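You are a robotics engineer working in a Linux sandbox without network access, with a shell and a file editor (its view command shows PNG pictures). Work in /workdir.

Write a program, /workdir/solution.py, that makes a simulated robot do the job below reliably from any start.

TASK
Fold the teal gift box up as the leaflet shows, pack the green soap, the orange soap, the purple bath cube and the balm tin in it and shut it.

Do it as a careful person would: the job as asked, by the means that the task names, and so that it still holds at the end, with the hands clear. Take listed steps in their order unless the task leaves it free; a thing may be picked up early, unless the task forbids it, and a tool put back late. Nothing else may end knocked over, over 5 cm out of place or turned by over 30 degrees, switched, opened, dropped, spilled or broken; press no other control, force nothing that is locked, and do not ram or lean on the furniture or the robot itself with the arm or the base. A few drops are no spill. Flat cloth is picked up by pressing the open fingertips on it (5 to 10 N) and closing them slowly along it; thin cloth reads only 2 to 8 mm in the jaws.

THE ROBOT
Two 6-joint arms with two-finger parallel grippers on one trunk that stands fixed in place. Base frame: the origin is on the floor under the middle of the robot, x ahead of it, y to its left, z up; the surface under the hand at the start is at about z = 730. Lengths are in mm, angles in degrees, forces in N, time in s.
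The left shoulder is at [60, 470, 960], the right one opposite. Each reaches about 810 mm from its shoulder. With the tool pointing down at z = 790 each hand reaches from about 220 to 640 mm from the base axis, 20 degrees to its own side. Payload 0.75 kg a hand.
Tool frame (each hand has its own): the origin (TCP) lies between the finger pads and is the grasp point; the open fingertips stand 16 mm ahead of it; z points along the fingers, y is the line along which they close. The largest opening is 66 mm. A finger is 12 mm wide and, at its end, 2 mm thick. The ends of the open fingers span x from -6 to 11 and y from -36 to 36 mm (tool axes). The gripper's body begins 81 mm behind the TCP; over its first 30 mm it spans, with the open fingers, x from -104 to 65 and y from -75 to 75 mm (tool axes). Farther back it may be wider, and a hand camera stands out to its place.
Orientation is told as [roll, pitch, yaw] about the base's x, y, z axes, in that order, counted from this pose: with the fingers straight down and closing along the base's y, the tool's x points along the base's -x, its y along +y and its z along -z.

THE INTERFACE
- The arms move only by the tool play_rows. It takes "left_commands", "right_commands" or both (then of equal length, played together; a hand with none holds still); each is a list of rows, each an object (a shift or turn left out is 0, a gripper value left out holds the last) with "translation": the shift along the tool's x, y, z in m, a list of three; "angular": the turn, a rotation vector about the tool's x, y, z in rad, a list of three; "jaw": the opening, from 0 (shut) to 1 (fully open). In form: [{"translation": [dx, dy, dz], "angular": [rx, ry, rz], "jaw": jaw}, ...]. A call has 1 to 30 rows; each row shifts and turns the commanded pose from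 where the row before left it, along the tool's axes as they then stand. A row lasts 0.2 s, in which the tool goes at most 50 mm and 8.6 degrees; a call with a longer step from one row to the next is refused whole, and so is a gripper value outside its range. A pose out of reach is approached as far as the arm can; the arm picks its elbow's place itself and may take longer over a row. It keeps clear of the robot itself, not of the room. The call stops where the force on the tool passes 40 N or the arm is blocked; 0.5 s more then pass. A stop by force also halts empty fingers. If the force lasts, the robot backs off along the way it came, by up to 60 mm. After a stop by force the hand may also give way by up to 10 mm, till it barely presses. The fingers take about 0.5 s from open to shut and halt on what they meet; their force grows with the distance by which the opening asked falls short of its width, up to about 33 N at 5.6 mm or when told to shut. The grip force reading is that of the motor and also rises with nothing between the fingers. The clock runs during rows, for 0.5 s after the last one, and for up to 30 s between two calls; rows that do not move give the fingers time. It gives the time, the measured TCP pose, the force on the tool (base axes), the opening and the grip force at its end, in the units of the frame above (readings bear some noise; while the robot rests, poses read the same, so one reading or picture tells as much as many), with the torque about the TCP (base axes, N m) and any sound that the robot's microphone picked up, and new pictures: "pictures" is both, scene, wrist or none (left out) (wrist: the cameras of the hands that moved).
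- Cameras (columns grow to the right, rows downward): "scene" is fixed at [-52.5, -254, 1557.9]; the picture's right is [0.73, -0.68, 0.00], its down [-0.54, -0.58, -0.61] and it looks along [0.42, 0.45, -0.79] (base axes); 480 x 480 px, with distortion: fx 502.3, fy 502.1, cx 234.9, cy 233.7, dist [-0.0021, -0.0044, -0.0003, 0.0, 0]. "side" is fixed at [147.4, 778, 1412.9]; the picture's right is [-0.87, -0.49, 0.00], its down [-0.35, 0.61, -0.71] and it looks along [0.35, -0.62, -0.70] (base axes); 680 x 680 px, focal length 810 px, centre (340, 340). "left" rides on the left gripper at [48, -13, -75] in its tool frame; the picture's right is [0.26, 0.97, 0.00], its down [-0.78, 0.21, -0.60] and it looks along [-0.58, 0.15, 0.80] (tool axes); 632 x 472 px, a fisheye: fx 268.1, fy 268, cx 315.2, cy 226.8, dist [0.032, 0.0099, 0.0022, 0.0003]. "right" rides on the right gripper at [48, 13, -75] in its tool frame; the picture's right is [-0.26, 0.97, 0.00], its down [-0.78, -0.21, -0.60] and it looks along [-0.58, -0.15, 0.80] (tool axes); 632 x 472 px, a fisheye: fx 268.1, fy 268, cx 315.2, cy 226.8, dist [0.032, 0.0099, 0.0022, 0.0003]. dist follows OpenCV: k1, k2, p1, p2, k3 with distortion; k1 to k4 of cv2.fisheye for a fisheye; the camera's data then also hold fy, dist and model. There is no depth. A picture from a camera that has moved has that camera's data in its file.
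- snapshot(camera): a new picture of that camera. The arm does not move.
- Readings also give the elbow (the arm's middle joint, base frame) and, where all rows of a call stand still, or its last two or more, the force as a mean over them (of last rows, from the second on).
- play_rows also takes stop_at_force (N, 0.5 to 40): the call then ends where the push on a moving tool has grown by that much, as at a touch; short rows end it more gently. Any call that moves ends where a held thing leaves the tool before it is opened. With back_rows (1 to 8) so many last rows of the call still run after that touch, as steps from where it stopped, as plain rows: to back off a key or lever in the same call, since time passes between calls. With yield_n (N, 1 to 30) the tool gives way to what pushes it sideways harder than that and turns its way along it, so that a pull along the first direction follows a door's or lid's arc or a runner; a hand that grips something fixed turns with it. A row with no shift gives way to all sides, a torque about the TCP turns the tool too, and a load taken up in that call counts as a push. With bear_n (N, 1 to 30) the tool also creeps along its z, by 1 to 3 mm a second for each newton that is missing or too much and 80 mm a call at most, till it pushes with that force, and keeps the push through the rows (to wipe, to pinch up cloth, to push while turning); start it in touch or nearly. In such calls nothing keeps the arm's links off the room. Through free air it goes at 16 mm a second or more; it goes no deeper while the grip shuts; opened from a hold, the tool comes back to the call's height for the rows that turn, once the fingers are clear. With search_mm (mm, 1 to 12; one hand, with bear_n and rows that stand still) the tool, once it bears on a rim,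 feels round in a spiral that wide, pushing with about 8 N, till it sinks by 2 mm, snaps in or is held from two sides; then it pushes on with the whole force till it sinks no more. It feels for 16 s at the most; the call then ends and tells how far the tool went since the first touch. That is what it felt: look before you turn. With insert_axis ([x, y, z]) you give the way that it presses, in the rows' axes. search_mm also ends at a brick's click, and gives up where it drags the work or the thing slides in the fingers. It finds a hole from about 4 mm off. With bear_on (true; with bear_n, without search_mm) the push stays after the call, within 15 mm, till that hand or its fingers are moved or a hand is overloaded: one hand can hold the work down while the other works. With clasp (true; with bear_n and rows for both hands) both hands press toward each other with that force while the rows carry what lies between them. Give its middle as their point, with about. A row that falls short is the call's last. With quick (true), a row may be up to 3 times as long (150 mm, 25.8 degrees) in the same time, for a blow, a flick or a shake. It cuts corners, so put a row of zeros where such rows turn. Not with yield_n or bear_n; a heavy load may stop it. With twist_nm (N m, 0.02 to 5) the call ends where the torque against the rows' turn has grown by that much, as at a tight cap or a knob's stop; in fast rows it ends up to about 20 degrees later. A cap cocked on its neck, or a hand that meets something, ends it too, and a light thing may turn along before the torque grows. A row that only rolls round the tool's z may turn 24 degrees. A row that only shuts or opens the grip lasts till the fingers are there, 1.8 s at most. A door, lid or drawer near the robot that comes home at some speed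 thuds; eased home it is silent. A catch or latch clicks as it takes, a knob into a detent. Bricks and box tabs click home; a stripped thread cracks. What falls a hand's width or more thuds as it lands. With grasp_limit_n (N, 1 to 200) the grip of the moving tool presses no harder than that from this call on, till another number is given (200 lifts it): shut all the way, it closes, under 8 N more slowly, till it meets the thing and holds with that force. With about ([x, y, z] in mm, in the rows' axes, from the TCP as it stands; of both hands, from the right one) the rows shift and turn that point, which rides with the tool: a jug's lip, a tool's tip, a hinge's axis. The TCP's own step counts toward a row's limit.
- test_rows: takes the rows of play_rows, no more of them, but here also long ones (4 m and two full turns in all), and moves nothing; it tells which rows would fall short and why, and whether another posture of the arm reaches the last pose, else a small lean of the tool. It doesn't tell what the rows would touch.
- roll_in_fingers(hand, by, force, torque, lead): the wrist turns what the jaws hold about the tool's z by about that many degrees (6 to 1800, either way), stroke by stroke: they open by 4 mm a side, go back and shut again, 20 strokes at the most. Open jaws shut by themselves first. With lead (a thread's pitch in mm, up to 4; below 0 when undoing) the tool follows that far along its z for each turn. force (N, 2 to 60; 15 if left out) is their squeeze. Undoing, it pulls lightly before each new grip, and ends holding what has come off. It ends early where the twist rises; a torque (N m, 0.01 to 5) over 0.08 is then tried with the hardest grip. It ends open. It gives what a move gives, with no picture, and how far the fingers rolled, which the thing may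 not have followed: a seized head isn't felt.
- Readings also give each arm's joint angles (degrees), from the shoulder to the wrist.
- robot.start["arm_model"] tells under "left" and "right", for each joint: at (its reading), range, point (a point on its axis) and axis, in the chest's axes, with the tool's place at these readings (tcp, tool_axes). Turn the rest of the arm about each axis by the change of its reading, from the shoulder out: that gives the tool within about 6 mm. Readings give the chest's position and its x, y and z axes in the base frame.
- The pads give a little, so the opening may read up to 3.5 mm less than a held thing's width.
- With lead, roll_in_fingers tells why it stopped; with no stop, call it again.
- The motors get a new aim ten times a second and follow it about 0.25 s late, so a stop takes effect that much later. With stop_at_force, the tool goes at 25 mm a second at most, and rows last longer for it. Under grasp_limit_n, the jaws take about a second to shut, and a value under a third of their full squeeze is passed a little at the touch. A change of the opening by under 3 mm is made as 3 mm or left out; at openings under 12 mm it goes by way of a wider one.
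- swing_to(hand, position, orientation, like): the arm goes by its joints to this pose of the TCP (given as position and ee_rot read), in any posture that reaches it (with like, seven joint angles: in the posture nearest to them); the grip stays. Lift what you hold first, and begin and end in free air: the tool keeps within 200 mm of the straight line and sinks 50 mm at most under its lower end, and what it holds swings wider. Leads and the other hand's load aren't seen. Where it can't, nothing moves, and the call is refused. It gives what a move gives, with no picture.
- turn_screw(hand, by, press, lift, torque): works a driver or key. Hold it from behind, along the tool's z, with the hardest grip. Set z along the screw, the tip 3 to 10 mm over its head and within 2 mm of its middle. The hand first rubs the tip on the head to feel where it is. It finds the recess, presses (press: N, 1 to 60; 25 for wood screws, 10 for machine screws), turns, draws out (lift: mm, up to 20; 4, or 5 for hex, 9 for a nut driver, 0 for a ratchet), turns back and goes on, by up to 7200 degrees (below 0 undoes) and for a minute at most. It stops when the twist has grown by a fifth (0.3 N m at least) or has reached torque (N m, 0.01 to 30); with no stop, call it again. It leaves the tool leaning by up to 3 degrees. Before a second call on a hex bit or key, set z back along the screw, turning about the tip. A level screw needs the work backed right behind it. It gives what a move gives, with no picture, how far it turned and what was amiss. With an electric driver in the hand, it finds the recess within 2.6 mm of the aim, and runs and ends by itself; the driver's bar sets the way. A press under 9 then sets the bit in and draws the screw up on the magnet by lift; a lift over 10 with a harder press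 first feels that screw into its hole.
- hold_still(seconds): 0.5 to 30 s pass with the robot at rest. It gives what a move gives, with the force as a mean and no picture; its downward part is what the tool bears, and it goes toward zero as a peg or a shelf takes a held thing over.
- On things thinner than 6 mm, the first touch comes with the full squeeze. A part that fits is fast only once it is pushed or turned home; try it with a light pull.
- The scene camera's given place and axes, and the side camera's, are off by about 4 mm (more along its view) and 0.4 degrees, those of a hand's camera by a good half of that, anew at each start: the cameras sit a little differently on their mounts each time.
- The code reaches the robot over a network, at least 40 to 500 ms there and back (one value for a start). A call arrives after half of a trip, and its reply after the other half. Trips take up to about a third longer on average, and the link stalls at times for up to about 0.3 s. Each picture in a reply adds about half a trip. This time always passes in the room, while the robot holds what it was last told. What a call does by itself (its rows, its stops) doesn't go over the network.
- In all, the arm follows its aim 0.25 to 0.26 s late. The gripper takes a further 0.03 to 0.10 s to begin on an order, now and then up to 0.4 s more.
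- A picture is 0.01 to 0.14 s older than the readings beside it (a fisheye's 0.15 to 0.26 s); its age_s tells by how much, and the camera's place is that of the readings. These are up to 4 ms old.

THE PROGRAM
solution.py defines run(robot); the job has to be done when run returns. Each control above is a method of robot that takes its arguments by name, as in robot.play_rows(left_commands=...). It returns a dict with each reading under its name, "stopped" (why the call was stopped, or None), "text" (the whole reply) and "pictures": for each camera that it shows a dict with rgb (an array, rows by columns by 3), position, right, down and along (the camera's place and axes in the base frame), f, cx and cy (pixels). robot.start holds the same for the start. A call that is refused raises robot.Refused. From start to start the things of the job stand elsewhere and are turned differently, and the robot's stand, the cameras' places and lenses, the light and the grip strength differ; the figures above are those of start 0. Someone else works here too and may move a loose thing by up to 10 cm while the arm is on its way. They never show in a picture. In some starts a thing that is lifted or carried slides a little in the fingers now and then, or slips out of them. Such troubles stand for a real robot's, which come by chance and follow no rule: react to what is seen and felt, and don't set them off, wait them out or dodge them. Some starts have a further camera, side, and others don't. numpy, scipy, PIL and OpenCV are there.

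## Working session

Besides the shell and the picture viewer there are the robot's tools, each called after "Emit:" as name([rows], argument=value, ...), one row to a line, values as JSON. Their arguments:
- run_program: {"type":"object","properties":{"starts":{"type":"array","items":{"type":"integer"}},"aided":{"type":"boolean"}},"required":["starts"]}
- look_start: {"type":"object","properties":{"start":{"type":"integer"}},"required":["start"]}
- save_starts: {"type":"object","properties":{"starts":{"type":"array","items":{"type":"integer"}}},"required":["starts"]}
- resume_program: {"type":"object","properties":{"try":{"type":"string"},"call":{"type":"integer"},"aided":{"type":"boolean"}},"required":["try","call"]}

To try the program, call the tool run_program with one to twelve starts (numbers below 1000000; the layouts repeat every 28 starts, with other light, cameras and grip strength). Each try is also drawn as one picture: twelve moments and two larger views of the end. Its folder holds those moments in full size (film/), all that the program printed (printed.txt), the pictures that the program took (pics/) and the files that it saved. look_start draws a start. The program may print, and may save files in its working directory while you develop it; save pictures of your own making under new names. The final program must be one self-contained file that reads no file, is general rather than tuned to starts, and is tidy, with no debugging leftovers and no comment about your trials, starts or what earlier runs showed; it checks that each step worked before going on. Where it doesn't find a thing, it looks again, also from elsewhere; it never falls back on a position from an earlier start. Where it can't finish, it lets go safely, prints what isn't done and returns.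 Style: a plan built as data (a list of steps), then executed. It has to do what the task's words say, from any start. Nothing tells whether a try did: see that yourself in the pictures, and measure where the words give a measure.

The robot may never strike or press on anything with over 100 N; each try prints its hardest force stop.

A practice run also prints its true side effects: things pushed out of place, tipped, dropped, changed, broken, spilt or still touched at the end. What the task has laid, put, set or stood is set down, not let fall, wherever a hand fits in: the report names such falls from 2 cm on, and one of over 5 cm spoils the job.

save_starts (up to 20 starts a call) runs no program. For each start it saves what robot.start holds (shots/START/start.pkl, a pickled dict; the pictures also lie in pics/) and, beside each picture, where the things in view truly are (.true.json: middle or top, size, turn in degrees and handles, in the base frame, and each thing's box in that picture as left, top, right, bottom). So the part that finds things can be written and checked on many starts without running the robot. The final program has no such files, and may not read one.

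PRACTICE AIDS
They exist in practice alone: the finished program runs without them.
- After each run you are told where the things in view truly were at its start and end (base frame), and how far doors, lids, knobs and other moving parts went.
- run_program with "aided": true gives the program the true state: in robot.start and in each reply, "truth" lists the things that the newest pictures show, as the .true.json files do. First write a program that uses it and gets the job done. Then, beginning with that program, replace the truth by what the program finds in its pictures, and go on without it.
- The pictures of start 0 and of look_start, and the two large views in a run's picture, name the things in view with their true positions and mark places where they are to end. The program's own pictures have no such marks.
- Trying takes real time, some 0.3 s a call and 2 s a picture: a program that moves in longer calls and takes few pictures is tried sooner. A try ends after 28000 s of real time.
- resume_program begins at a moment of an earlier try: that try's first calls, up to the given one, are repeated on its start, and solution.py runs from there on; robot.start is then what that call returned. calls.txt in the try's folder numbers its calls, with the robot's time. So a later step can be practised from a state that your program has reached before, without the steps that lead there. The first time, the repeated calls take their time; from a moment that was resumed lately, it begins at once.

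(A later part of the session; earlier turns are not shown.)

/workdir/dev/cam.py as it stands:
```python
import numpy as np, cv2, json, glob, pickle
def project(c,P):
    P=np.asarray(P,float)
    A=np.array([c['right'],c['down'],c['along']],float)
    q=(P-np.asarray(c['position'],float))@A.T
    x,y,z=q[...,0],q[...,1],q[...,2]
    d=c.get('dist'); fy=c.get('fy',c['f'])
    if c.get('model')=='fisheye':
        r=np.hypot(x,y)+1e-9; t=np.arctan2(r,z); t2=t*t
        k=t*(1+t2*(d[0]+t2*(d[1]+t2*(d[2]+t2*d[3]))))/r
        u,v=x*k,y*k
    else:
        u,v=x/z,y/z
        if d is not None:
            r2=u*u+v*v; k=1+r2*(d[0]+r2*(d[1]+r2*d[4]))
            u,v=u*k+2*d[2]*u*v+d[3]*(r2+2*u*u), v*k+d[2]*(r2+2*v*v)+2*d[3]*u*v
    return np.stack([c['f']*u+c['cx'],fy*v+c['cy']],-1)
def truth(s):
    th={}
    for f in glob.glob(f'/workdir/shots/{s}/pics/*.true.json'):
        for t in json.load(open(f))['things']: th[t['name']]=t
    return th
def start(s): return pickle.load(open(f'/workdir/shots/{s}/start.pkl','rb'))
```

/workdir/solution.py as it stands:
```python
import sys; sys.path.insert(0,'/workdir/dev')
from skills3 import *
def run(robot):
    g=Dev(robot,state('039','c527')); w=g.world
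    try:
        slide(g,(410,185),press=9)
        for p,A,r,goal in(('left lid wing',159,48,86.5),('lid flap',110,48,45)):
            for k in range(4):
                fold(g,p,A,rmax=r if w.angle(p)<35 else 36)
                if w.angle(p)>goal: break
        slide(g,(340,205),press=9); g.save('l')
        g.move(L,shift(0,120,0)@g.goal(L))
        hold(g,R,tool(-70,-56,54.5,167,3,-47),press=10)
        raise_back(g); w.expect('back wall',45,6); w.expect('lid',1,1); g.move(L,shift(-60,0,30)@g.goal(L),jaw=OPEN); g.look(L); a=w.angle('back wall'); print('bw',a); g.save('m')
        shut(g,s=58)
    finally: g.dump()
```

```bash
cd /workdir; python3 - <<'E'
import sys; sys.path.insert(0,'dev')
from cam import *
for s in range(28):
    t=truth(s); b=t['teal gift box']; bo=[v for k,v in t.items() if 'board' in k]
    bo=bo[0] if bo else None
    it=[(k[:3],[int(x) for x in v['centre'][:2]],int(v['yaw'])) for k,v in t.items() if k in('green soap','orange soap','purple bath cube','balm tin')]
    print(s,[int(x) for x in b['centre'][:2]],int(b['yaw']),'board',bo and ([int(x) for x in bo['centre'][:2]],int(bo['yaw'])),'side' in start(s)['pictures'],it)
print(list(truth(0).keys()))
for k in ('green soap','teal gift box','teal gift box lid'): print(truth(0)[k])
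print(list(start(0).keys()))
E
for r in 019 025 027 035 036 037 039; do echo "== $r"; cat runs/$r*/solution.py 2>/dev/null | tail -n +3 | cut -c1-250; done; cat dev/tops.py
```

```text
0 [323, 251] -116 board ([339, -107], 135) True [('gre', [340, -167], 139), ('ora', [339, -47], 132), ('pur', [279, -106], 141), ('bal', [399, -108], 135)]
1 [393, 296] -23 board ([355, -81], 74) True [('gre', [302, -111], 78), ('ora', [407, -52], 71), ('pur', [326, -28], 80), ('bal', [383, -134], 74)]
2 [374, 193] 17 board ([342, -120], 70) True [('gre', [288, -146], 74), ('ora', [396, -94], 67), ('pur', [317, -65], 76), ('bal', [367, -175], 70)]
3 [521, 242] -36 board ([439, -95], 82) True [('gre', [391, -132], 86), ('ora', [486, -58], 79), ('pur', [403, -47], 88), ('bal', [475, -143], 82)]
4 [492, 203] -32 board None True [('gre', [445, -151], 15), ('ora', [545, -216], 8), ('pur', [529, -134], 17), ('bal', [461, -233], 11)]
5 [371, 217] 169 board ([412, -163], 103) True [('gre', [381, -214], 107), ('ora', [443, -111], 100), ('pur', [361, -130], 109), ('bal', [462, -195], 103)]
6 [325, 149] -97 board None True [('gre', [378, -237], -139), ('ora', [259, -222], -146), ('pur', [309, -289], -137), ('bal', [327, -170], -143)]
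7 [418, 128] -15 board ([415, -291], 122) True [('gre', [402, -349], 126), ('ora', [428, -232], 119), ('pur', [357, -276], 128), ('bal', [473, -305], 122)]
8 [330, 149] -102 board ([411, -133], 163) True [('gre', [440, -185], 167), ('ora', [382, -80], 160), ('pur', [358, -161], 169), ('bal', [464, -105], 163)]
9 [341, 120] -109 board ([447, -203], 88) True [('gre', [403, -244], 92), ('ora', [490, -161], 85), ('pur', [406, -158], 94), ('bal', [487, -247], 88)]
10 [433, 150] 178 board ([422, -260], -39) True [('gre', [415, -200], -35), ('ora', [430, -320], -42), ('pur', [482, -254], -33), ('bal', [363, -266], -39)]
11 [409, 167] -56 board None True [('gre', [559, -174], -132), ('ora', [438, -174], -139), ('pur', [497, -234], -130), ('bal', [500, -114], -136)]
12 [371, 151] -45 board ([393, -245], -171) True [('gre', [442, -280], -167), ('ora', [344, -211], -174), ('pur', [357, -294], -165), ('bal', [429, -197], -171)]
13 [364, 239] -70 board ([387, -61], -76) True [('gre', [417, -9], -72), ('ora', [357, -113], -79), ('pur', [438, -92], -70), ('bal', [336, -29], -76)]
14 [367, 320] -107 board ([412, -92], 14) True [('gre', [360, -62], 18), ('ora', [463, -123], 11), ('pur', [443, -41], 20), ('bal', [380, -143], 14)]
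15 [446, 249] 1 board ([390, -130], 40) True [('gre', [330, -125], 44), ('ora', [450, -134], 37), ('pur', [395, -70], 46), ('bal', [384, -190], 40)]
16 [381, 276] 39 board ([451, -69], 66) True [('gre', [395, -92], 70), ('ora', [507, -47], 63), ('pur', [430, -13], 72), ('bal', [472, -126], 66)]
17 [468, 186] -13 board ([409, -141], -63) True [('gre', [426, -84], -59), ('ora', [391, -199], -66), ('pur', [466, -160], -57), ('bal', [352, -122], -63)]
18 [340, 207] -58 board ([379, -124], -116) True [('gre', [436, -104], -112), ('ora', [322, -144], -119), ('pur', [398, -181], -110), ('bal', [361, -67], -116)]
19 [380, 225] -8 board ([404, -73], -150) True [('gre', [463, -88], -146), ('ora', [346, -58], -153), ('pur', [388, -131], -144), ('bal', [421, -15], -150)]
20 [446, 228] -37 board ([328, -159], 152) True [('gre', [346, -216], 156), ('ora', [309, -102], 149), ('pur', [270, -176], 158), ('bal', [385, -142], 152)]
21 [449, 206] -23 board ([400, -162], 16) True [('gre', [346, -134], 20), ('ora', [453, -191], 13), ('pur', [429, -110], 22), ('bal', [370, -215], 16)]
22 [337, 117] -84 board ([304, -141], 69) True [('gre', [249, -166], 73), ('ora', [359, -117], 66), ('pur', [281, -86], 75), ('bal', [328, -197], 69)]
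23 [371, 107] -26 board ([338, -229], -171) True [('gre', [387, -264], -167), ('ora', [288, -195], -174), ('pur', [302, -278], -165), ('bal', [373, -181], -171)]
24 [494, 263] -8 board ([456, -83], 84) True [('gre', [410, -122], 88), ('ora', [502, -45], 81), ('pur', [419, -36], 90), ('bal', [493, -130], 84)]
25 [442, 369] -10 board ([417, -29], 63) True [('gre', [360, -48], 67), ('ora', [473, -10], 60), ('pur', [399, 28], 69), ('bal', [434, -86], 63)]
26 [381, 109] -23 board None True [('gre', [463, -233], 170), ('ora', [399, -131], 163), ('pur', [379, -213], 172), ('bal', [483, -152], 166)]
27 [478, 65] -26 board ([413, -260], 87) True [('gre', [369, -301], 91), ('ora', [457, -219], 84), ('pur', [373, -215], 93), ('bal', [453, -305], 87)]
['teal gift box', 'green soap', 'teal gift box inside', 'orange soap', 'purple bath cube', 'balm tin', 'teal gift box back wall', 'teal gift box right back ear', 'teal gift box lid', 'teal gift box right side', 'teal gift box right lid wing', 'bamboo soap board', 'teal gift box left back ear', 'teal gift box front wall', 'teal gift box lid flap', 'teal gift box left lid wing']
{'name': 'green soap', 'centre': [340.0, -167.0, 747.0], 'size': [50.0, 33.0, 18.0], 'yaw': 139.0, 'tilt': 0, 'foot_top_z': [738.0, 756.0], 'box': [42, 9, 94, 75]}
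{'name': 'teal gift box', 'centre': [323.0, 251.0, 731.0], 'size': [182.0, 119.0, 2.0], 'yaw': -116.0, 'tilt': 0, 'foot_top_z': [730.0, 732.0], 'box': [290, -31, 476, 148]}
{'name': 'teal gift box lid', 'centre': [475.0, 176.0, 731.0], 'moves': 'turns', 'axis': [-0.45, -0.9, 0.0], 'pivot': [425.0, 201.0, 731.0], 'now': -0.0, 'shut_open': [90.0, 0.0], 'box': [222, 87, 373, 217]}
['stopped', 'text', 'time', 'left_position', 'left_ee_rot', 'left_contact_force', 'left_torque', 'left_width', 'left_grip_force', 'left_joint angles', 'left_elbow', 'right_position', 'right_ee_rot', 'right_contact_force', 'right_torque', 'right_width', 'right_grip_force', 'right_joint angles', 'right_elbow', 'chest position', 'chest axes', 'pictures', 'arm_model']
== 019
def run(robot):
    g=Dev(robot,state('018','l2')); w=g.world
    try:
        recalibrate(g); w=g.world
        slide(g,(385,240))
        g.travel(L,w.box()@tool(0,100,170,90))
        for p in(tool(0,-260,170,90,-10,-20),tool(-60,-250,120,45,-10,-25),tool(-40,-220,100,0,-15,-25)):
            g.travel(R,w.box()@p,height=TABLE+150); g.loud=True; g.look(R)
        g.loud=False
        hold(g,R,tool(-55,-160,.75,0,-12,-30)); g.save('c')
        ear(g,'right back ear',trace=True); ear(g,'right front ear',trace=True); ear(g,'left back ear'); ear(g,'left front ear',trace=True)
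        g.travel(L,w.box()@tool(0,60,150,-90),jaw=OPEN); refresh(g,L,[])
        let_go(g,R); g.travel(R,tool(330,-170,900,0),jaw=OPEN); g.save('d')
    finally: g.dump()
== 025
def run(robot):
    g=Dev(robot,state('019','c')); w=g.world
    try:
        let_go(g,R); park(g)
        bend(g,'right side'); bend(g,'left side'); g.travel(L,w.box()@tool(0,100,130,90),jaw=OPEN); slide(g,(388,240)); g.travel(L,w.box()@tool(0,100,130,90),jaw=OPEN)
        hold(g,R,tool(-55,-160,.75,0,-12,-30)); g.save('c')
        for p in('right back ear','right front ear','left back ear'): ear(g,p,152,wait=5)
        g.travel(L,w.box()@tool(0,100,130,90),jaw=OPEN); let_go(g,R,40); hold(g,R,tool(74,-162,.75,0,-5,-33),height=TABLE+40)
        ear(g,'left front ear',152,wait=5)
        g.travel(L,w.box()@tool(0,60,150,-90),jaw=OPEN); refresh(g,L,[])
        let_go(g,R); park(g); g.save('d')
        for i in range(3):
            if w.angle('inner wall')+w.angle('wall top')<19: lever(g,'inner wall',50,back=8.5)
        slide(g,(330,215)); hold(g,L,tool(0,25,.75,90,0,26),press=22,above=75); g.save('e')
        lift_front(g,to=52); let_go(g,L,130); park(g); g.save('f'); curl(g)
        hold(g,L,tool(0,25,.75,90,0,26),press=22,above=75); g.save('g')
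        roll_front(g)
    finally: g.dump()
== 027
def run(robot):
    g=Dev(robot,state('026','f')); w=g.world
    try:
        curl(g)
        hold(g,L,tool(0,25,.75,90,0,26),press=11,above=75); g.save('g')
        roll_front(g)
        g.stay(R,jaw=0,hold=3); g.say('shut',R)
    finally: g.dump()
== 035
def run(robot):
    g=Dev(robot,state('034','k')); w=g.world
    try:
        fold(g,'right lid wing',152,rmax=35); fold(g,'lid flap',175,rmax=30)
        slide(g,(340,205)); g.save('l')
        g.move(L,shift(0,120,0)@g.goal(L))
        hold(g,R,tool(-20,-56,54.5,0,10,-45),press=10)
        raise_back(g); refresh(g,L,[]); g.save('m')
        a=w.angle('back wall')
        g.move(L,shift(0,0,30)@g.goal(L)); g.travel(L,behind(g,a,112,25),jaw=0,height=TABLE+200); g.say('behind')
        g.follow(L,[behind(g,x,np.interp(x,(50,80),(105,85)),np.interp(x,(40,90),(14,3))) for x in [a]+list(steps(a,90,5))],hold=1); g.say('90')
        for a0,a1 in((90,120),(120,145)):
            g.follow(L,[behind(g,x,85,3) for x in steps(a0,a1,5)],hold=1); g.say(f'{a1}')
        g.save('n')
        g.follow(L,[behind(g,x,85,2) for x in steps(145,162,4)],hold=1); g.say('162')
        g.move(R,shift(0,-40,40)@g.goal(R)); g.say('holder gone')
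        g.follow(L,[behind(g,x,85,2) for x in steps(162,180,4)],hold=1); g.say('180')
        g.stay(L,push=-8*Z,hold=4); g.say('pressed')
        g.move(L,shift(z=5)@g.goal(L),step=2); g.move(L,shift(0,60,90)@g.goal(L)); g.say('away'); pause(g,10); g.say('later')
    finally: g.dump()
== 036
def run(robot):
    g=Dev(robot,state('035','m')); w=g.world
    try:
        w.expect('back wall',36,5); w.expect('lid',1,1); g.move(L,shift(-60,0,30)@g.goal(L),jaw=OPEN); g.look(L); a=w.angle('back wall'); print('bw',a)
        g.travel(L,behind(g,a,112,25),jaw=0,height=TABLE+200); g.say('behind')
        g.follow(L,[behind(g,x,np.interp(x,(50,80),(105,85)),np.interp(x,(40,90),(14,3))) for x in [a]+list(steps(a,90,5))],hold=1); g.say('90')
        for a0,a1 in((90,120),(120,145)):
            g.follow(L,[behind(g,x,85,3) for x in steps(a0,a1,5)],hold=1); g.say(f'{a1}')
        g.save('n')
        g.follow(L,[behind(g,x,85,2) for x in steps(145,162,4)],hold=1); g.say('162')
        g.move(R,shift(0,-40,40)@g.goal(R)); g.say('holder gone')
        g.follow(L,[behind(g,x,85,2) for x in steps(162,180,4)],hold=1); g.say('180')
        g.stay(L,push=-8*Z,hold=4); g.say('pressed')
        g.move(L,shift(z=5)@g.goal(L),step=2); g.move(L,shift(0,60,90)@g.goal(L)); g.say('away'); pause(g,10); g.say('later')
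    finally: g.dump()
== 037
def run(robot):
    g=Dev(robot,state('035','l')); w=g.world
    try:
        for k in range(2):
            fold(g,'right lid wing',156,rmax=36)
            if w.angle('right lid wing')>87: break
        slide(g,(340,205)); g.save('l')
        g.move(L,shift(0,120,0)@g.goal(L))
        hold(g,R,tool(-20,-56,54.5,0,10,-45),press=10)
        raise_back(g); w.expect('back wall',33,5); w.expect('lid',1,1); g.move(L,shift(-60,0,30)@g.goal(L),jaw=OPEN); g.look(L); a=w.angle('back wall'); print('bw',a); g.save('m')
        g.travel(L,behind(g,a,112,25),jaw=0,height=TABLE+200); g.say('behind')
        g.follow(L,[behind(g,x,np.interp(x,(50,80),(105,85)),np.interp(x,(40,90),(14,3))) for x in [a]+list(steps(a,90,5))],hold=1); g.say('90')
        for a0,a1 in((90,120),(120,132),(132,145)):
            g.follow(L,[behind(g,x,85,3) for x in steps(a0,a1,4)],hold=1); g.say(f'{a1}')
        g.save('n')
        g.follow(L,[behind(g,x,85,2) for x in steps(145,162,4)],hold=1); g.say('162')
        g.move(R,shift(0,-40,40)@g.goal(R)); g.say('holder gone')
        g.follow(L,[behind(g,x,85,2) for x in steps(162,180,4)],hold=1); g.say('180')
        g.stay(L,push=-8*Z,hold=4); g.say('pressed')
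        g.move(L,shift(z=5)@g.goal(L),step=2); g.move(L,shift(0,60,90)@g.goal(L)); g.say('away'); pause(g,10); g.say('later'); print(g.arms[L].leads.round(2).tolist())
    finally: g.dump()
== 039
def run(robot):
    g=Dev(robot,state('034','j')); w=g.world
    try:
        for p,A,r,goal in(('right lid wing',161,46,86.5),('left lid wing',159,48,86.5),('lid flap',110,48,48)):
            for k in range(4):
                fold(g,p,A,rmax=r if w.angle(p)<35 else 36)
                if w.angle(p)>goal: break
        slide(g,(340,205),press=9); g.save('l')
        g.move(L,shift(0,120,0)@g.goal(L))
        hold(g,R,tool(-70,-56,54.5,180,3,-47),press=10)
        raise_back(g); w.expect('back wall',33,5); w.expect('lid',1,1); g.move(L,shift(-60,0,30)@g.goal(L),jaw=OPEN); g.look(L); a=w.angle('back wall'); print('bw',a); g.save('m')
        shut(g,s=58)
    finally: g.dump()
import sys; sys.path.insert(0,'/workdir/dev')
from cam import *
K=.3
xs=np.arange(900,50,-1/K); ys=np.arange(850,-450,-1/K)
P=np.stack(np.broadcast_arrays(xs[:,None],ys[None,:],730.),-1)
def top(s):
    d=start(s); acc=[]
    for c in('scene','side','left','right'):
        cd=d['pictures'][c]; uv=project(cd,P).astype(np.float32)
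        im=cv2.remap(cd['rgb'],uv[...,0],uv[...,1],cv2.INTER_LINEAR,borderValue=0); acc.append(im)
    out=acc[0].copy()
    for im in acc[1:]:
        m=(out.max(2)<75)&(im.max(2)>out.max(2)); out[m]=im[m]
    out=out[...,::-1].copy()
    for x in(200,400,600): cv2.line(out,(0,int((900-x)*K)),(out.shape[1],int((900-x)*K)),(255,0,0),1)
    for y in(0,300,600): cv2.line(out,(int((850-y)*K),0),(int((850-y)*K),out.shape[0]),(255,0,0),1)
    cv2.putText(out,str(s),(4,18),0,.6,(0,0,255),2); return out
a=int(sys.argv[1]); ims=[top(s%28) for s in range(a,a+16)]
cv2.imwrite(f'/tmp/tops{a}.png',np.vstack([np.hstack(ims[i:i+4]) for i in range(0,16,4)]))
```

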